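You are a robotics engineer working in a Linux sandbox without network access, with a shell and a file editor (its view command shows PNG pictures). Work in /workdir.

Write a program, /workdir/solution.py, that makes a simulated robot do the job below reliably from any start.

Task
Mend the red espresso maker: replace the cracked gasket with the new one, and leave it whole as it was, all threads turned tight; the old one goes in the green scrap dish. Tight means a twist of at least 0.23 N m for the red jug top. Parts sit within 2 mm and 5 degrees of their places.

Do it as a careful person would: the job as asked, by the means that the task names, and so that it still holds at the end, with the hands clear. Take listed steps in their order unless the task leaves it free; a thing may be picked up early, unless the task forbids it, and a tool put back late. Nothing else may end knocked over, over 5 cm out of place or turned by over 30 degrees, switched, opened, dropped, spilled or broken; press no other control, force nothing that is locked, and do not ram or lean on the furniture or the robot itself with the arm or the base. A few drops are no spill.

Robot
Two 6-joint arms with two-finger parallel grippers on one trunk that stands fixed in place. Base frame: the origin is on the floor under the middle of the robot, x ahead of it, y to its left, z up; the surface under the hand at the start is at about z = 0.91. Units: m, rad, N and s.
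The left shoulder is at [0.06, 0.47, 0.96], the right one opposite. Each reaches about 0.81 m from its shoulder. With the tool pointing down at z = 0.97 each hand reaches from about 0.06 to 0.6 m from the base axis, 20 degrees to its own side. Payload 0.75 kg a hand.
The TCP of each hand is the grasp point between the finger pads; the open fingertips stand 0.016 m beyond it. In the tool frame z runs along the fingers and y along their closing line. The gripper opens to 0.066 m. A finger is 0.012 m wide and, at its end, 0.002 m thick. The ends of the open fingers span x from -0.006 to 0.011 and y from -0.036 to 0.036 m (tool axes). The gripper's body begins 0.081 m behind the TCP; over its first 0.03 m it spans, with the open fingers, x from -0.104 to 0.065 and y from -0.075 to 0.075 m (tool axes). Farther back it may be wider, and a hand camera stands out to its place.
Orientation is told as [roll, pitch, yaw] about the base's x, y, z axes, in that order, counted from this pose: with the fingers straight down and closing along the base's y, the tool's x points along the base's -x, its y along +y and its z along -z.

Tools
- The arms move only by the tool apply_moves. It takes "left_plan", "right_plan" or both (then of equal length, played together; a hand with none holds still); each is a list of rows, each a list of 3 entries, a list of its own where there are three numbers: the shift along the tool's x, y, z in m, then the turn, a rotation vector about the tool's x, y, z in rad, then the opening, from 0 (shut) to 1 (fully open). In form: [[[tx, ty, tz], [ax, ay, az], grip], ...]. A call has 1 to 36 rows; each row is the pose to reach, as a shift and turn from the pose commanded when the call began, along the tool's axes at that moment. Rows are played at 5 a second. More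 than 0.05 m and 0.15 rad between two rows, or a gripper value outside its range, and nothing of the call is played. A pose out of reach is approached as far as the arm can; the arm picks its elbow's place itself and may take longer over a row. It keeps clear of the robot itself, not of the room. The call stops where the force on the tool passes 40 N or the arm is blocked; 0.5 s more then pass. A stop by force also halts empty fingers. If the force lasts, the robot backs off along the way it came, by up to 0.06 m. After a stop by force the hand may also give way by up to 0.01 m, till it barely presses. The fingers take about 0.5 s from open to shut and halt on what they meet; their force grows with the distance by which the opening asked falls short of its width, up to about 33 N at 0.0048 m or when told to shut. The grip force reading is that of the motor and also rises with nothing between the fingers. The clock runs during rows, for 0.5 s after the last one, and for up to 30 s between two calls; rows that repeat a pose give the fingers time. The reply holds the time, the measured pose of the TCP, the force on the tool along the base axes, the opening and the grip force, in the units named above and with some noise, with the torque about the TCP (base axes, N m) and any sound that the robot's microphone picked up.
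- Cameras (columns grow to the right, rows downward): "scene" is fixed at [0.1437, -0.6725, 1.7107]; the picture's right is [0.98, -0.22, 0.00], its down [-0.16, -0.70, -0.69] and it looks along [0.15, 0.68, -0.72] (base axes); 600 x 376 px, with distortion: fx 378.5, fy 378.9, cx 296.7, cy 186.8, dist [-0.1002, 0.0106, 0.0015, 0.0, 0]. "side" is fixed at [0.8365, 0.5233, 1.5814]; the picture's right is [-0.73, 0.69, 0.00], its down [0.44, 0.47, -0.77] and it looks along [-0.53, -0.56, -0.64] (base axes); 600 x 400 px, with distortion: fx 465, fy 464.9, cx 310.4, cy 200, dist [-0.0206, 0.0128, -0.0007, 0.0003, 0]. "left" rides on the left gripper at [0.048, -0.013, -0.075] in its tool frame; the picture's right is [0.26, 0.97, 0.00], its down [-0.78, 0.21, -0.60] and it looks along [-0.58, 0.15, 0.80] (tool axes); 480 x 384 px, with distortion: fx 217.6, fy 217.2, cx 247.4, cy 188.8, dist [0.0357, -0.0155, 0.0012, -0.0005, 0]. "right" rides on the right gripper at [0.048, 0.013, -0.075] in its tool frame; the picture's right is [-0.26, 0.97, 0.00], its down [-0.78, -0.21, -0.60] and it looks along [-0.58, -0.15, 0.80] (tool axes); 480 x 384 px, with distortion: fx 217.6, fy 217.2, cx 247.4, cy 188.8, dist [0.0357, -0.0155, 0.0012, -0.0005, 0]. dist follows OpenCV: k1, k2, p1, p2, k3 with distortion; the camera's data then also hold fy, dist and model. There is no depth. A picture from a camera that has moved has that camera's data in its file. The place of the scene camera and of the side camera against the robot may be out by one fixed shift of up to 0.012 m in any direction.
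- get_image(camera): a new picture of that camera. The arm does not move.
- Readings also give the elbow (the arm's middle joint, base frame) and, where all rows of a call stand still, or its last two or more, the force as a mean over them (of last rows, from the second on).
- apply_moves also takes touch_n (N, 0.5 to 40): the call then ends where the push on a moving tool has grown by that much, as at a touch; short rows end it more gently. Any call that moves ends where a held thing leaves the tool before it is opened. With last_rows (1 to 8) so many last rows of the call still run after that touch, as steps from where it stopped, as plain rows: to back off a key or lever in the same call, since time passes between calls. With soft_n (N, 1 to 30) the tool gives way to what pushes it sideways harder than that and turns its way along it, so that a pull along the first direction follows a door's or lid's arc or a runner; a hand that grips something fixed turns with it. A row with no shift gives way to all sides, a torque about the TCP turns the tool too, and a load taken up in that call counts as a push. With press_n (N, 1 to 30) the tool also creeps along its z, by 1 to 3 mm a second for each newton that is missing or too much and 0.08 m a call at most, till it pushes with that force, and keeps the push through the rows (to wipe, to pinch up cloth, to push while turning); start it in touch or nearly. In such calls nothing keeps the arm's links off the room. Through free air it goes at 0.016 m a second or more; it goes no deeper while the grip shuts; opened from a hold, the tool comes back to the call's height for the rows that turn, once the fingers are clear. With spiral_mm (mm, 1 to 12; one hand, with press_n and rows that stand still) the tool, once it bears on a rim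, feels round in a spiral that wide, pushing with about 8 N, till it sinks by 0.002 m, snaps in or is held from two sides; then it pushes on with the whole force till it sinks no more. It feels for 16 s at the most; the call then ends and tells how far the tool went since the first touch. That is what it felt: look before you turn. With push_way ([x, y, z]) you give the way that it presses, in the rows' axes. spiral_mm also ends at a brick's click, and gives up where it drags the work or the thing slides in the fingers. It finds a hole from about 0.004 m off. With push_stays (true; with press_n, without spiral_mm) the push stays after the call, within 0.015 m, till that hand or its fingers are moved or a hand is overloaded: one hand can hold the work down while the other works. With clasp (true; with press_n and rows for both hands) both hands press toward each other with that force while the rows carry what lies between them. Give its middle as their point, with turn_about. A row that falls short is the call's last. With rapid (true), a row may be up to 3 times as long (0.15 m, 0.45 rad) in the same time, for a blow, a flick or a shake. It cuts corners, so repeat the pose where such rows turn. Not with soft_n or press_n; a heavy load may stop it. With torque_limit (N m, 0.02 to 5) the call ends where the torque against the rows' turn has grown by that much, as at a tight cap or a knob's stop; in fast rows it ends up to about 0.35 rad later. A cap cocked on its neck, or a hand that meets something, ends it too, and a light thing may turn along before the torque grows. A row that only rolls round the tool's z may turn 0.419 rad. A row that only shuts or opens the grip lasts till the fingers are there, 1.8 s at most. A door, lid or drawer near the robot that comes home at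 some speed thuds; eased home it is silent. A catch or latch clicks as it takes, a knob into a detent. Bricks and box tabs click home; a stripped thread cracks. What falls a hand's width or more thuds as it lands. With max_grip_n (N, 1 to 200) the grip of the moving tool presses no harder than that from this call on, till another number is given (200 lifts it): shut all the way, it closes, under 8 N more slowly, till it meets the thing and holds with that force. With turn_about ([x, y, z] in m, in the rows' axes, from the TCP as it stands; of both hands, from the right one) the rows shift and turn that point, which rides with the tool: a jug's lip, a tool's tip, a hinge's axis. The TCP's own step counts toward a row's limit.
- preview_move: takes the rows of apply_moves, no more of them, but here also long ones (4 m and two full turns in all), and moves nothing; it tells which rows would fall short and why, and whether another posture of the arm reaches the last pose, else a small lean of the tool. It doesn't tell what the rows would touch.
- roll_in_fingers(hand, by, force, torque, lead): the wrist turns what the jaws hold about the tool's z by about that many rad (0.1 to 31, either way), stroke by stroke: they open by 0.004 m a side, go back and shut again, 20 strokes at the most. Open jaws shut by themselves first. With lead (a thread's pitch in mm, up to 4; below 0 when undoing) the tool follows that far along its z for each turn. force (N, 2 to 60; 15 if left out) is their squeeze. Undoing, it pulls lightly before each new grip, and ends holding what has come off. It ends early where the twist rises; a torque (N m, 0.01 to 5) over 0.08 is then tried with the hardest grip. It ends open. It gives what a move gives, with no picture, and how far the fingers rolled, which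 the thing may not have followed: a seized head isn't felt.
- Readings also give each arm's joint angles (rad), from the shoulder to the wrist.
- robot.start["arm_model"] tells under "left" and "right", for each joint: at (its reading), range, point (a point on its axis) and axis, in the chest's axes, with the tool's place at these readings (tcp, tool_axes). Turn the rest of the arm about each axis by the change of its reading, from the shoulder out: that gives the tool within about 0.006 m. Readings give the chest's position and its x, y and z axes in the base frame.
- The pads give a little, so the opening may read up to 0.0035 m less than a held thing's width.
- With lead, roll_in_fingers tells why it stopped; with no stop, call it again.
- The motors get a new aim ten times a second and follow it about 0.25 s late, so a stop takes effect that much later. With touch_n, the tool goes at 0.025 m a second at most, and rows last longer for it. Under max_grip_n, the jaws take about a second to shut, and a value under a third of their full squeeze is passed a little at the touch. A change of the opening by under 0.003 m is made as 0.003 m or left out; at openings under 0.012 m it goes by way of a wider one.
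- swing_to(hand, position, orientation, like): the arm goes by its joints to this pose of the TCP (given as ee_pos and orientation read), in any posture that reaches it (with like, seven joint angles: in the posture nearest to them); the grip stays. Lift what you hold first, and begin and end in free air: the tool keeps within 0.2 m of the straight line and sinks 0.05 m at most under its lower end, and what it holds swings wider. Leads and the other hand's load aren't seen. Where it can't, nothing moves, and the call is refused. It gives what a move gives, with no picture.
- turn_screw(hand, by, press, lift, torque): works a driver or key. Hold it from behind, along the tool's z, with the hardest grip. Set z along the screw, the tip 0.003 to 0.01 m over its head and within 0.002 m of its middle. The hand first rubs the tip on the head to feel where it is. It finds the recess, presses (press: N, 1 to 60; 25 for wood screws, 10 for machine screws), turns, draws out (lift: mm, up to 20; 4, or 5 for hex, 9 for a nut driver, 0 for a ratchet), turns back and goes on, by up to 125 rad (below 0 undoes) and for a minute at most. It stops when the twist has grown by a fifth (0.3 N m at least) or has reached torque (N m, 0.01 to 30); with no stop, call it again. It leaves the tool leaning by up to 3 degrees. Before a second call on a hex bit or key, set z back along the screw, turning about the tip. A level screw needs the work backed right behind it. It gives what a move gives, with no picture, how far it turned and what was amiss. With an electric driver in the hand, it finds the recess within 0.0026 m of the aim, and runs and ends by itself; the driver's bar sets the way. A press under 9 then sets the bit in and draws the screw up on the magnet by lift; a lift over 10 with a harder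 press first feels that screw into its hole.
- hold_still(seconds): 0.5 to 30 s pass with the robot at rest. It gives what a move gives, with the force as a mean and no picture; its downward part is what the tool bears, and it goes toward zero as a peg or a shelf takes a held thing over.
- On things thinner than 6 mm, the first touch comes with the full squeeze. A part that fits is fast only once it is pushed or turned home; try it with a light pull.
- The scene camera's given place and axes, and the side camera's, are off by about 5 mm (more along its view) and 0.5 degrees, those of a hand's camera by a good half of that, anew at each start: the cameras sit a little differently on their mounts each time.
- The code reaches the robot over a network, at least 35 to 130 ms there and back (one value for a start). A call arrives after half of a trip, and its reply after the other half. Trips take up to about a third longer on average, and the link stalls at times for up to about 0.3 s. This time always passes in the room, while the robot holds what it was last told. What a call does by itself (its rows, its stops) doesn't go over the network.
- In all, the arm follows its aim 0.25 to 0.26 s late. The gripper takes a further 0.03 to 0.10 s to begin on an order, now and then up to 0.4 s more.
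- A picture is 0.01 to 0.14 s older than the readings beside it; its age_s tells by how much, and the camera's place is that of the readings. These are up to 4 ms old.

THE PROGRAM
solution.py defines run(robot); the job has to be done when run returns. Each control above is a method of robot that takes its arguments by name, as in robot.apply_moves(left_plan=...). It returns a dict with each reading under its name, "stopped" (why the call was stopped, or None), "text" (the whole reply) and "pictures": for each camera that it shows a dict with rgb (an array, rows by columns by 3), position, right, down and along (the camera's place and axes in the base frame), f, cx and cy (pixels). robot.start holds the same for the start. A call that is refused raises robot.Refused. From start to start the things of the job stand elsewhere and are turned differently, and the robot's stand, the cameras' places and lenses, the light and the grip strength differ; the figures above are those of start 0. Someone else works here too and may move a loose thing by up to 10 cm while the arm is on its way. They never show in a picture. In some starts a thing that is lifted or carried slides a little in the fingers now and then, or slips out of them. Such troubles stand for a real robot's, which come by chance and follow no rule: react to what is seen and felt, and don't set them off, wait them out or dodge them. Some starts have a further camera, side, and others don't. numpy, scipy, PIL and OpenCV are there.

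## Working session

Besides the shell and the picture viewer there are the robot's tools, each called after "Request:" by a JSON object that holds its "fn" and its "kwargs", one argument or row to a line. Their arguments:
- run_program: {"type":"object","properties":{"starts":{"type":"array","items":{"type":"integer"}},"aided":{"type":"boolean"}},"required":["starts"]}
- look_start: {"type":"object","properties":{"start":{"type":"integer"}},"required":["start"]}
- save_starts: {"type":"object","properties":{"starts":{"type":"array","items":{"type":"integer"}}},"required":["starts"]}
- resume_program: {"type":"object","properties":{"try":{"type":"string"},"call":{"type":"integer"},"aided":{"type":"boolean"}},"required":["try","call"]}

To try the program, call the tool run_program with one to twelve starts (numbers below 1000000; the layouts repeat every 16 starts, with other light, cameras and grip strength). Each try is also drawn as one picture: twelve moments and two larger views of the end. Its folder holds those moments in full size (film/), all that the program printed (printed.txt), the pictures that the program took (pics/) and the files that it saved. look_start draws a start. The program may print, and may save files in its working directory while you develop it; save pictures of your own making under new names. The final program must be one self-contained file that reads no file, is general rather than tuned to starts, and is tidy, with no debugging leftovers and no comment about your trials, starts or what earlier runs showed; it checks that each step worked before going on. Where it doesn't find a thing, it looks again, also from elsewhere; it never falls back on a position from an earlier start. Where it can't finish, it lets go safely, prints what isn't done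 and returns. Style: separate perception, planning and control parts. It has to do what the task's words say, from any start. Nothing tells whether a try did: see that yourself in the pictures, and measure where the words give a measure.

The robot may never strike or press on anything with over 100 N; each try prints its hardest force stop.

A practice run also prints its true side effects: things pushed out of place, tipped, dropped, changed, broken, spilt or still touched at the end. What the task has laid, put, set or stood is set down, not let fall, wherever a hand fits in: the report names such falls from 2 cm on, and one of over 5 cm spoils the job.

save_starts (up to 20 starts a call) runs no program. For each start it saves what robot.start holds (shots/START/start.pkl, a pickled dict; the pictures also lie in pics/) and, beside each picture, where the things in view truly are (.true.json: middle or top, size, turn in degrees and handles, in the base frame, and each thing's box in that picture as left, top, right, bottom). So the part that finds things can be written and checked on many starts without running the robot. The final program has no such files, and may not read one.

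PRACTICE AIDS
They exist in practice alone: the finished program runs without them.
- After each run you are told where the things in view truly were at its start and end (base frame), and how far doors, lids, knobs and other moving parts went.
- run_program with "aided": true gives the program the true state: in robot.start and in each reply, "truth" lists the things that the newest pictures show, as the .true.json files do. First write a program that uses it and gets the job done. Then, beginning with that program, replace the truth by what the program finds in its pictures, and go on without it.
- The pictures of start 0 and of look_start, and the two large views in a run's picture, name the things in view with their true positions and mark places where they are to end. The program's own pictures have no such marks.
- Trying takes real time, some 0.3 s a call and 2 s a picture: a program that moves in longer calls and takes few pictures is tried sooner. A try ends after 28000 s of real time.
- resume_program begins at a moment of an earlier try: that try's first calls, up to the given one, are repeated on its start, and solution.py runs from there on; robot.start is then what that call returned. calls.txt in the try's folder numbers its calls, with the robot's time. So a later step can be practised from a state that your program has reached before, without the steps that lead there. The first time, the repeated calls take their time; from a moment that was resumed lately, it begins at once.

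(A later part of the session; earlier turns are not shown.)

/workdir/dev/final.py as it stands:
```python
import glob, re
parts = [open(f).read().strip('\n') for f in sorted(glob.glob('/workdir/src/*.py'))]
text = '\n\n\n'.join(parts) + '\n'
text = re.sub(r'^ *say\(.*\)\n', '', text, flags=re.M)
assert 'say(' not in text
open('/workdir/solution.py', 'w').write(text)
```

Request:
{"fn": "run_program", "kwargs": {
  "starts": [0,1,2,4,5,6,8,9],
  "aided": true
}}

```text
start 0: the program ran to its end; ended at 345 s after 218 calls; force stops 0; side effects: none; picture: runs/058_start0/film.png
truly, at the start (base frame, m): two-cup boiler middle [0.379, 0.115, 0.939], turned -136.0 degrees; new gasket middle [0.442, -0.023, 0.932], turned -96.0 degrees; red jug top middle [0.387, 0.123, 1.013], turned -136.0 degrees; scrap top [0.485, 0.299, 0.914], turned 148.0 degrees; green scrap dish middle [0.485, 0.299, 0.919], turned 148.0 degrees; spares box middle [0.442, -0.023, 0.92], turned -96.0 degrees; kitchen scale tare button middle [0.664, 0.185, 0.929], slid to -0.0 (shut 0.0, open 0.002)
truly, at the end (base frame, m): two-cup boiler middle [0.376, 0.126, 0.939], turned -135.0 degrees; new gasket middle [0.442, -0.023, 0.932], turned -96.0 degrees; filter plate middle [0.376, 0.124, 0.974], turned -136.0 degrees; red jug top middle [0.402, 0.218, 0.963], turned 90.0 degrees; cracked gasket middle [0.376, 0.125, 0.971], turned -136.0 degrees; scrap top [0.488, 0.304, 0.914], turned 150.0 degrees; green scrap dish middle [0.488, 0.304, 0.919], turned 150.0 degrees
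truly, parts that move: kitchen scale tare button slides from 0 (shut) to 2 (open) mm: -0 at the start, -0 to -0 on the way, -0 at the end; top cutlery unit drawer slides from 0 (shut) to 475 (open) mm: 0 at the start, 0 to 0 on the way, 0 at the end; pantry cupboard drawer slides from 0 (shut) to 475 (open) mm: 0 at the start, 0 to 0 on the way, 0 at the end; second cutlery unit drawer slides from 0 (shut) to 475 (open) mm: 0 at the start, 0 to 0 on the way, 0 at the end
Setback: the jug is not where it was.
93 SETBACK the jug is not where it was
Setback: the jug is not where it was.
135 SETBACK the jug is not where it was
218 == DONE pics 53 689s

start 1: the program ran to its end; ended at 355 s after 236 calls; force stops 0; side effects: none; picture: runs/058_start1/film.png
truly, at the start (base frame, m): two-cup boiler middle [0.381, 0.118, 0.939], turned -35.0 degrees; new gasket middle [0.332, -0.042, 0.932], turned -103.0 degrees; red jug top middle [0.372, 0.125, 1.013], turned -35.0 degrees; scrap top [0.441, 0.405, 0.914], turned -58.0 degrees; green scrap dish middle [0.441, 0.405, 0.919], turned -58.0 degrees; kitchen scale tare button middle [0.614, 0.185, 0.929], slid to -0.0 (shut 0.0, open 0.002); espresso cup middle [0.595, -0.27, 0.938], turned 150.0 degrees; spares box middle [0.332, -0.042, 0.92], turned -103.0 degrees; pantry cupboard drawer middle [0.49, 0.285, 0.781], slid to 0.0 (shut 0.0, open 0.475)
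truly, at the end (base frame, m): two-cup boiler middle [0.377, 0.154, 0.939], turned -86.0 degrees; new gasket middle [0.332, -0.042, 0.932], turned -103.0 degrees; filter plate middle [0.376, 0.154, 0.974], turned -86.0 degrees; red jug top middle [0.365, 0.257, 0.963], turned 126.0 degrees; cracked gasket middle [0.377, 0.154, 0.971], turned -86.0 degrees; scrap top [0.441, 0.405, 0.914], turned -58.0 degrees; green scrap dish middle [0.441, 0.405, 0.919], turned -58.0 degrees; espresso cup middle [0.595, -0.27, 0.938], turned 150.0 degrees
truly, parts that move: kitchen scale tare button slides from 0 (shut) to 2 (open) mm: -0 at the start, -0 to -0 on the way, -0 at the end; pantry cupboard drawer slides from 0 (shut) to 475 (open) mm: 0 at the start, 0 to 0 on the way, 0 at the end; top cutlery unit drawer slides from 0 (shut) to 475 (open) mm: 0 at the start, 0 to 0 on the way, 0 at the end; second cutlery unit drawer slides from 0 (shut) to 475 (open) mm: 0 at the start, 0 to 0 on the way, 0 at the end
Setback: the jug is not where it was.
112 SETBACK the jug is not where it was
Setback: the jug is not where it was.
153 SETBACK the jug is not where it was
236 == DONE pics 58 693s

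start 2: the program ran to its end; ended at 290 s after 194 calls; force stops 0; side effects: none; picture: runs/058_start2/film.png
truly, at the start (base frame, m): two-cup boiler middle [0.358, 0.191, 0.939], turned -116.0 degrees; new gasket middle [0.386, -0.037, 0.932], turned -52.0 degrees; red jug top middle [0.363, 0.201, 1.013], turned -116.0 degrees; scrap top [0.364, 0.348, 0.914], turned -105.0 degrees; green scrap dish middle [0.364, 0.348, 0.919], turned -105.0 degrees; kitchen scale tare button middle [0.614, 0.185, 0.929], slid to -0.0 (shut 0.0, open 0.002); espresso cup middle [0.595, -0.27, 0.938], turned 150.0 degrees; pantry cupboard drawer middle [0.49, 0.285, 0.781], slid to 0.0 (shut 0.0, open 0.475); spares box middle [0.386, -0.037, 0.92], turned -52.0 degrees
truly, at the end (base frame, m): two-cup boiler middle [0.348, 0.203, 0.939], turned -94.0 degrees; new gasket middle [0.386, -0.037, 0.932], turned -52.0 degrees; filter plate middle [0.348, 0.204, 0.974], turned -96.0 degrees; red jug top middle [0.513, 0.278, 0.963], turned 109.0 degrees; cracked gasket middle [0.348, 0.204, 0.971], turned -93.0 degrees; scrap top [0.364, 0.348, 0.914], turned -105.0 degrees; green scrap dish middle [0.364, 0.348, 0.919], turned -105.0 degrees; espresso cup middle [0.595, -0.27, 0.938], turned 150.0 degrees
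truly, parts that move: kitchen scale tare button slides from 0 (shut) to 2 (open) mm: -0 at the start, -0 to -0 on the way, -0 at the end; pantry cupboard drawer slides from 0 (shut) to 475 (open) mm: 0 at the start, 0 to 0 on the way, 0 at the end; top cutlery unit drawer slides from 0 (shut) to 475 (open) mm: 0 at the start, 0 to 0 on the way, 0 at the end; second cutlery unit drawer slides from 0 (shut) to 475 (open) mm: 0 at the start, 0 to 0 on the way, 0 at the end
Setback: the jug is not where it was.
95 SETBACK the jug is not where it was
Setback: the jug is not where it was.
136 SETBACK the jug is not where it was
194 == DONE pics 48 620s

start 4: the program ran to its end; ended at 366 s after 241 calls; force stops 0; side effects: none; picture: runs/058_start4/film.png
truly, at the start (base frame, m): two-cup boiler middle [0.355, 0.215, 0.939], turned -54.0 degrees; new gasket middle [0.316, -0.045, 0.932], turned -87.0 degrees; red jug top middle [0.348, 0.224, 1.013], turned -54.0 degrees; scrap top [0.393, 0.355, 0.914], turned -74.0 degrees; green scrap dish middle [0.393, 0.355, 0.919], turned -74.0 degrees; espresso cup middle [0.595, -0.27, 0.938], turned 150.0 degrees; pantry cupboard drawer middle [0.49, 0.285, 0.781], slid to 0.0 (shut 0.0, open 0.475)
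truly, at the end (base frame, m): two-cup boiler middle [0.344, 0.223, 0.939], turned -114.0 degrees; new gasket middle [0.316, -0.045, 0.932], turned -87.0 degrees; filter plate middle [0.344, 0.223, 0.974], turned -111.0 degrees; red jug top middle [0.409, 0.086, 0.963], turned 134.0 degrees; cracked gasket middle [0.344, 0.223, 0.971], turned -114.0 degrees; scrap top [0.393, 0.355, 0.914], turned -74.0 degrees; green scrap dish middle [0.393, 0.355, 0.919], turned -74.0 degrees; espresso cup middle [0.595, -0.27, 0.938], turned 150.0 degrees
truly, parts that move: pantry cupboard drawer slides from 0 (shut) to 475 (open) mm: 0 at the start, 0 to 0 on the way, 0 at the end; kitchen scale tare button slides from 0 (shut) to 2 (open) mm: -0 at the start, -0 to -0 on the way, -0 at the end; top cutlery unit drawer slides from 0 (shut) to 475 (open) mm: 0 at the start, 0 to 0 on the way, 0 at the end; second cutlery unit drawer slides from 0 (shut) to 475 (open) mm: 0 at the start, 0 to 0 on the way, 0 at the end
Setback: the jug is not where it was.
121 SETBACK the jug is not where it was
Setback: the jug is not where it was.
161 SETBACK the jug is not where it was
241 == DONE pics 58 752s

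start 5: the program ran to its end; ended at 408 s after 252 calls; force stops 0; side effects: none; picture: runs/058_start5/film.png
truly, at the start (base frame, m): two-cup boiler middle [0.356, 0.046, 0.939], turned -94.0 degrees; new gasket middle [0.435, -0.077, 0.932], turned -87.0 degrees; red jug top middle [0.357, 0.058, 1.013], turned -94.0 degrees; scrap top [0.461, 0.187, 0.914], turned -12.0 degrees; spares box middle [0.435, -0.077, 0.92], turned -87.0 degrees; green scrap dish middle [0.461, 0.187, 0.919], turned -12.0 degrees; kitchen scale tare button middle [0.614, 0.135, 0.929], slid to -0.0 (shut 0.0, open 0.002); saucer middle [0.63, -0.14, 0.918], turned -90.0 degrees; top cutlery unit drawer middle [0.49, -0.198, 0.78], slid to 0.0 (shut 0.0, open 0.475)
truly, at the end (base frame, m): two-cup boiler middle [0.316, 0.105, 0.939], turned -109.0 degrees; new gasket middle [0.435, -0.077, 0.932], turned -87.0 degrees; filter plate middle [0.316, 0.106, 0.974], turned -109.0 degrees; red jug top middle [0.366, 0.261, 0.963], turned 114.0 degrees; cracked gasket middle [0.316, 0.105, 0.971], turned -109.0 degrees; scrap top [0.461, 0.187, 0.914], turned -12.0 degrees; green scrap dish middle [0.461, 0.187, 0.919], turned -12.0 degrees; espresso cup middle [0.595, -0.32, 0.938], turned 150.0 degrees
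truly, parts that move: kitchen scale tare button slides from 0 (shut) to 2 (open) mm: -0 at the start, -0 to -0 on the way, -0 at the end; top cutlery unit drawer slides from 0 (shut) to 475 (open) mm: 0 at the start, 0 to 0 on the way, 0 at the end; pantry cupboard drawer slides from 0 (shut) to 475 (open) mm: 0 at the start, 0 to 0 on the way, 0 at the end; second cutlery unit drawer slides from 0 (shut) to 475 (open) mm: 0 at the start, 0 to 0 on the way, 0 at the end
Setback: the jug is not where it was.
114 SETBACK the jug is not where it was
Setback: the jug is not where it was.
156 SETBACK the jug is not where it was
252 == DONE pics 58 765s

start 6: the program ran to its end; ended at 322 s after 212 calls; force stops 0; side effects: none; picture: runs/058_start6/film.png
truly, at the start (base frame, m): two-cup boiler middle [0.346, 0.201, 0.939], turned -146.0 degrees; new gasket middle [0.325, 0.072, 0.932], turned -80.0 degrees; red jug top middle [0.355, 0.207, 1.013], turned -146.0 degrees; scrap top [0.339, 0.379, 0.914], turned 178.0 degrees; green scrap dish middle [0.339, 0.379, 0.919], turned 178.0 degrees; spares box middle [0.325, 0.072, 0.92], turned -80.0 degrees
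truly, at the end (base frame, m): two-cup boiler middle [0.338, 0.212, 0.939], turned -166.0 degrees; new gasket middle [0.325, 0.072, 0.932], turned -80.0 degrees; filter plate middle [0.338, 0.212, 0.974], turned -165.0 degrees; red jug top middle [0.521, 0.203, 0.94], turned 100.0 degrees; cracked gasket middle [0.339, 0.211, 0.971], turned -165.0 degrees; scrap top [0.339, 0.379, 0.914], turned 178.0 degrees; kitchen scale tare button middle [0.614, 0.285, 0.929], slid to -0.0 (shut 0.0, open 0.002); green scrap dish middle [0.339, 0.379, 0.919], turned 178.0 degrees; saucer middle [0.65, 0.15, 0.918], turned -90.0 degrees; spares box middle [0.325, 0.072, 0.92], turned -80.0 degrees; kitchen scale middle [0.7, 0.34, 0.919], turned -90.0 degrees; saucer middle [0.63, 0.01, 0.918], turned -90.0 degrees; pantry cupboard drawer middle [0.49, 0.385, 0.781], slid to 0.0 (shut 0.0, open 0.475); mug middle [0.81, 0.04, 0.957], turned -140.0 degrees; teaspoon middle [0.68, -0.075, 0.917], turned 5.0 degrees; top cutlery unit drawer middle [0.49, -0.048, 0.78], slid to 0.0 (shut 0.0, open 0.475)
truly, parts that move: kitchen scale tare button slides from 0 (shut) to 2 (open) mm: -0 at the start, -0 to -0 on the way, -0 at the end; pantry cupboard drawer slides from 0 (shut) to 475 (open) mm: 0 at the start, 0 to 0 on the way, 0 at the end; top cutlery unit drawer slides from 0 (shut) to 475 (open) mm: 0 at the start, 0 to 0 on the way, 0 at the end
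Setback: the jug is not where it was.
114 SETBACK the jug is not where it was
Setback: the jug is not where it was.
155 SETBACK the jug is not where it was
212 == TROUBLE no hand can stand the fallen jug up
  File "solution.py", line 2675, in persist
    self.hands.stand_up_jug()
    ~~~~~~~~~~~~~~~~~~~~~~~^^
  File "solution.py", line 2127, in stand_up_jug
    hand, lever = self.planner.lever()
                  ~~~~~~~~~~~~~~~~~~^^
  File "solution.py", line 1657, in lever
    raise Trouble("no hand can stand the fallen jug up")

start 8: the program ran to its end; ended at 317 s after 207 calls; force stops 0; side effects: none; picture: runs/058_start8/film.png
truly, at the start (base frame, m): two-cup boiler middle [0.347, 0.155, 0.939], turned -125.0 degrees; new gasket middle [0.32, -0.076, 0.932], turned -75.0 degrees; red jug top middle [0.354, 0.164, 1.013], turned -125.0 degrees; scrap top [0.455, 0.361, 0.914], turned -61.0 degrees; green scrap dish middle [0.455, 0.361, 0.919], turned -61.0 degrees; espresso cup middle [0.595, -0.32, 0.938], turned 150.0 degrees; pantry cupboard drawer middle [0.49, 0.235, 0.781], slid to 0.0 (shut 0.0, open 0.475); kitchen scale tare button middle [0.614, 0.135, 0.929], slid to -0.0 (shut 0.0, open 0.002)
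truly, at the end (base frame, m): two-cup boiler middle [0.339, 0.17, 0.939], turned -90.0 degrees; new gasket middle [0.32, -0.076, 0.932], turned -75.0 degrees; filter plate middle [0.339, 0.169, 0.974], turned -90.0 degrees; red jug top middle [0.37, 0.327, 0.963], turned 151.0 degrees; cracked gasket middle [0.339, 0.17, 0.971], turned -90.0 degrees; scrap top [0.458, 0.36, 0.914], turned -61.0 degrees; green scrap dish middle [0.458, 0.36, 0.919], turned -61.0 degrees; espresso cup middle [0.595, -0.32, 0.938], turned 150.0 degrees; spares box middle [0.32, -0.076, 0.92], turned -75.0 degrees
truly, parts that move: pantry cupboard drawer slides from 0 (shut) to 475 (open) mm: 0 at the start, 0 to 0 on the way, 0 at the end; kitchen scale tare button slides from 0 (shut) to 2 (open) mm: -0 at the start, -0 to -0 on the way, -0 at the end; top cutlery unit drawer slides from 0 (shut) to 475 (open) mm: 0 at the start, 0 to 0 on the way, 0 at the end; second cutlery unit drawer slides from 0 (shut) to 475 (open) mm: 0 at the start, 0 to 0 on the way, 0 at the end
Setback: the jug is not where it was.
87 SETBACK the jug is not where it was
Setback: the jug is not where it was.
128 SETBACK the jug is not where it was
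207 == DONE pics 53 656s

start 9: the program ran to its end; ended at 356 s after 250 calls; force stops 0; side effects: sp top is still touched; picture: runs/058_start9/film.png
truly, at the start (base frame, m): two-cup boiler middle [0.398, 0.24, 0.939], turned -145.0 degrees; new gasket middle [0.511, -0.094, 0.932], turned -99.0 degrees; red jug top middle [0.407, 0.247, 1.013], turned -145.0 degrees; scrap top [0.521, 0.389, 0.914], turned -106.0 degrees; green scrap dish middle [0.521, 0.389, 0.919], turned -106.0 degrees; espresso cup middle [0.645, -0.32, 0.938], turned 150.0 degrees; pantry cupboard drawer middle [0.54, 0.235, 0.781], slid to 0.0 (shut 0.0, open 0.475)
truly, at the end (base frame, m): two-cup boiler middle [0.37, 0.222, 0.939], turned -106.0 degrees; new gasket middle [0.511, -0.094, 0.932], turned -99.0 degrees; filter plate middle [0.371, 0.222, 0.974], turned -106.0 degrees; red jug top middle [0.471, 0.223, 1.051], turned 65.0 degrees; cracked gasket middle [0.371, 0.222, 0.971], turned -106.0 degrees; scrap top [0.521, 0.389, 0.914], turned -106.0 degrees; green scrap dish middle [0.521, 0.389, 0.919], turned -106.0 degrees; kitchen scale tare button middle [0.664, 0.135, 0.929], slid to -0.0 (shut 0.0, open 0.002); pantry cupboard drawer middle [0.54, 0.235, 0.781], slid to 0.0 (shut 0.0, open 0.475); kitchen scale middle [0.75, 0.19, 0.919], turned -90.0 degrees; saucer middle [0.7, 0.0, 0.918], turned -90.0 degrees; spares box middle [0.511, -0.094, 0.92], turned -99.0 degrees
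truly, parts that move: pantry cupboard drawer slides from 0 (shut) to 475 (open) mm: 0 at the start, 0 to 0 on the way, 0 at the end; kitchen scale tare button slides from 0 (shut) to 2 (open) mm: -0 at the start, -0 to -0 on the way, -0 at the end; top cutlery unit drawer slides from 0 (shut) to 475 (open) mm: 0 at the start, 0 to 0 on the way, 0 at the end
Setback: the jug is not where it was.
111 SETBACK the jug is not where it was
Setback: the jug is not where it was.
156 SETBACK the jug is not where it was
250 == TROUBLE the jug is not to be found
  File "solution.py", line 2826, in topple
    hands.refind('jug'); say('VERDICT found', world.fallen, truth('jug'))
    ~~~~~~~~~~~~^^^^^^^
  File "solution.py", line 2055, in refind
    self.search(name)
    ~~~~~~~~~~~^^^^^^
  File "solution.py", line 2050, in search
    raise Trouble(f"the {name} is not to be found")
```

```bash
cd /workdir; for s in 9 6 1; do echo == $s; grep -n -E "VERDICT (topp|found|stood|lever)|lever|refind|fallen" runs/058_start$s/log.txt | cut -c1-200 | head -24; done
```

```text
== 9
16:115 refind (376.5 214.1 h5.8 t0.0 y-66) 0.9032 None 0.0000
17:117 refind (376.6 214.0 h5.6 t0.0 y-94) 0.8901 None 0.0000
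25:160 refind (374.7 216.8 h5.8 t0.0 y-22) 0.9783 None 0.0000
26:162 refind (374.7 216.7 h5.5 t0.0 y-38) 0.9670 None 0.0000
34:212 VERDICT toppled 96.7076 T [0.399, 0.347, 0.999] y70.0 t61 [0.915, 1.083]
35:214 refind (421.5 300.2 h-54.3 t0.0 y-101) 0.5506 None 0.0000
36:216 refind (433.1 287.2 h-53.8 t0.0 y47) 0.4444 None 0.0000
37:218 refind (484.6 288.2 h0.1 t0.0 y47) 0.4375 None 0.0000
38:220 refind (443.7 365.0 h5.2 t0.0 y47) 0.4167 None 0.0000
39:222 refind (353.0 363.8 h2.7 t0.0 y47) 0.4167 None 0.0000
40:224 refind (306.3 292.5 h1.7 t0.0 y47) 0.4021 None 0.0000
41:226 refind (349.0 217.6 h0.2 t0.0 y47) 0.4167 None 0.0000
42:228 refind (439.3 216.9 h-0.3 t0.0 y47) 0.4271 None 0.0000
43:230 refind (508.9 310.4 h0.7 t0.0 y47) 0.4227 None 0.0000
44:232 refind (529.0 385.0 h3.3 t0.0 y47) 0.3958 None 0.0000
45:234 refind (477.4 444.5 h2.4 t0.0 y47) 0.4021 None 0.0000
46:236 refind (377.4 458.0 h2.4 t0.0 y47) 0.4479 None 0.0000
47:238 refind (281.6 419.5 h2.7 t0.0 y47) 0.4124 None 0.0000
48:240 refind (222.7 344.2 h1.9 t0.0 y47) 0.3854 None 0.0000
49:242 refind (221.7 250.0 h1.6 t0.0 y47) 0.3814 None 0.0000
50:244 refind (276.5 167.6 h0.7 t0.0 y47) 0.3646 None 0.0000
51:246 refind (367.8 122.0 h-0.4 t0.0 y47) 0.3918 None 0.0000
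52:248 refind (428.8 164.0 h-1.0 t0.0 y47) 0.3750 None 0.0000
53:250 refind (475.4 232.7 h1.5 t0.0 y47) 0.4227 None 0.0000
== 6
16:118 refind (346.8 203.8 h5.8 t0.0 y-116) 0.8925 None 0.0000
17:120 refind (346.8 203.7 h5.8 t0.0 y-138) 0.8791 None 0.0000
25:159 refind (344.8 208.1 h5.8 t0.0 y-67) 0.8925 None 0.0000
26:161 refind (344.8 208.0 h5.7 t0.0 y-77) 0.8791 None 0.0000
34:208 VERDICT toppled 18.3972 T [0.521, 0.203, 0.94] y100.0 t87 [0.879, 1.002]
35:210 refind (462.6 236.1 h5.4 t0.0 y-153) 0.4500 (577.7 222.6 h-2.9 t0.0 y10) 0.7404
36:212 refind (513.9 215.4 h-55.9 t0.0 y-153) 0.4659 (539.3 170.7 h-0.6 t0.0 y-80) 0.7570
37:212 VERDICT found (539.3 170.7 h-0.6 t0.0 y-80) T [0.521, 0.203, 0.94] y100.0 t87 [0.879, 1.002]
38:212 == TROUBLE no hand can stand the fallen jug up
== 1
16:116 refind (379.4 144.8 h5.8 t0.0 y-44) 0.9239 None 0.0000
17:118 refind (379.5 144.6 h5.7 t0.0 y-60) 0.9121 None 0.0000
25:157 refind (378.0 147.6 h5.9 t0.0 y11) 0.8913 None 0.0000
26:159 refind (378.2 147.5 h5.7 t0.0 y9) 0.8681 None 0.0000
34:210 VERDICT toppled 3.1305 T [0.397, 0.263, 0.94] y104.0 t87 [0.879, 1.002]
35:212 refind (379.9 272.0 h-55.6 t0.0 y-49) 0.4881 (415.7 229.6 h-1.0 t0.0 y-72) 0.8868
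36:214 refind (390.1 272.1 h-58.2 t0.0 y-49) 0.4118 (439.6 282.7 h-1.3 t0.0 y12) 0.9813
37:214 VERDICT found (439.6 282.7 h-1.3 t0.0 y12) T [0.397, 0.263, 0.94] y104.0 t87 [0.879, 1.002]
38:214 lever left Lever(lean=np.float64(0.5), swing=np.float64(1.5009831567151235), flipped=False, foot=(0.031, 0.1035))
39:218 fallen (438.1 283.4 h-1.5 t0.0 y13) 0.5273
40:221 fallen (438.4 283.4 h-1.2 t0.0 y13) 0.4500
41:225 lever grip 0.0156
42:227 VERDICT lever [5.4 4.8 3. ] mm [0.3 1.3 0.2] deg 0.0130 T [0.374, 0.257, 0.966] y128.0 t7 [0.905, 1.027]
43:227 lever end 0.0130
44:233 refind (354.7 265.7 h-49.6 t0.0 y-49) 0.9091 (314.3 289.3 h1.4 t0.0 y156) 0.4909
45:235 refind (354.9 265.5 h-50.1 t0.0 y-53) 0.9263 (317.1 269.4 h0.7 t0.0 y173) 0.6422
46:235 VERDICT stood (354.9 265.5 h-50.1 t0.0 y-55) T [0.365, 0.257, 0.963] y126.0 t0 [0.91, 1.017]
```

View /workdir/runs/058_start9/film.png

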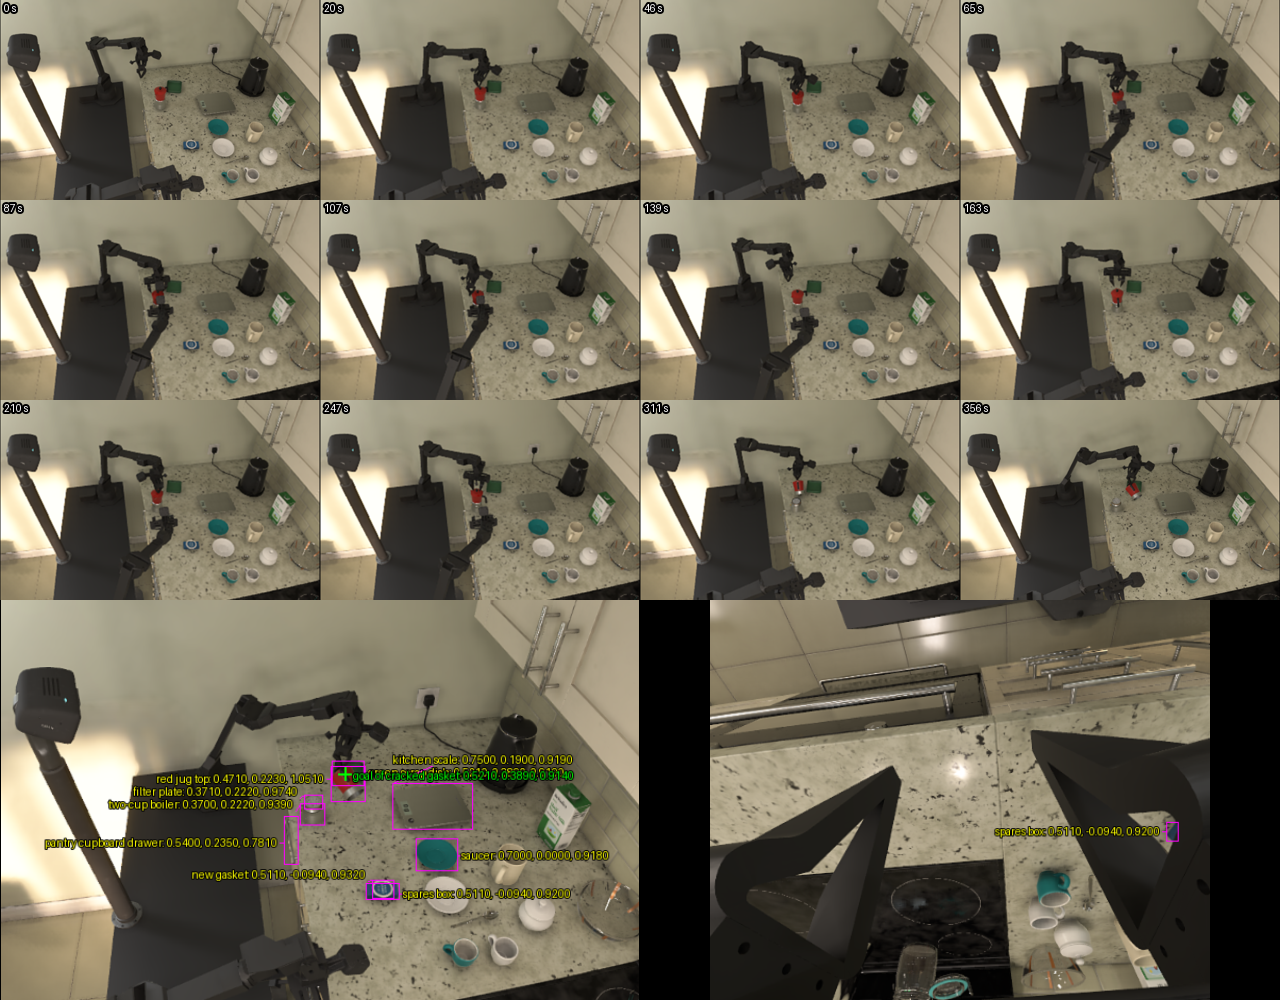

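```bash
cd /workdir; python3 dev/final.py; python3 dev/lint.py 2>&1 | grep -v "unused local" | head -20; python3 -m pyflakes solution.py; python3 -m py_compile solution.py; cp solution.py dev/final_v2.py; cp -r src dev/src_v7; wc -l solution.py; awk 'length > 130' solution.py | wc -l; grep -n -E "open\(['\"]|truth|pickle|start0|runs/" solution.py | head; ls runs | sed 's/.*_start//' | sort -n | uniq | tr '\n' ' '
```

```text
unknown attrs {'foot', 'lean', 'flipped', 'NARROW', 'WIDEST', 'WIDE'}
2685 solution.py
0
0 1 2 3 4 5 6 7 8 9 10 11 12 13 14 15 16 17 18 19 20 21 22 23 24 25 26 27 28 29 30 31 37 39 41 46 96 97 98 99 100 101 102 103 104 105 106 108 python3.13: No module named pyflakes
```

```bash
cd /workdir; grep -n -E "NARROW|WIDEST|\.WIDE" solution.py | head
```

```text
310:    WIDEST = ((110, 26, 0.005, 2.0), (20, 20, 0.003, 1.4), (4, 16, 0.0012, 1.0))
312:    NARROW = ((12, 16, 0.002, 1.0), (4, 14, 0.001, 0.8))
342:        for stages in ([self.WIDEST, self.WIDE] if wide else [self.NARROW, self.WIDE]):
```

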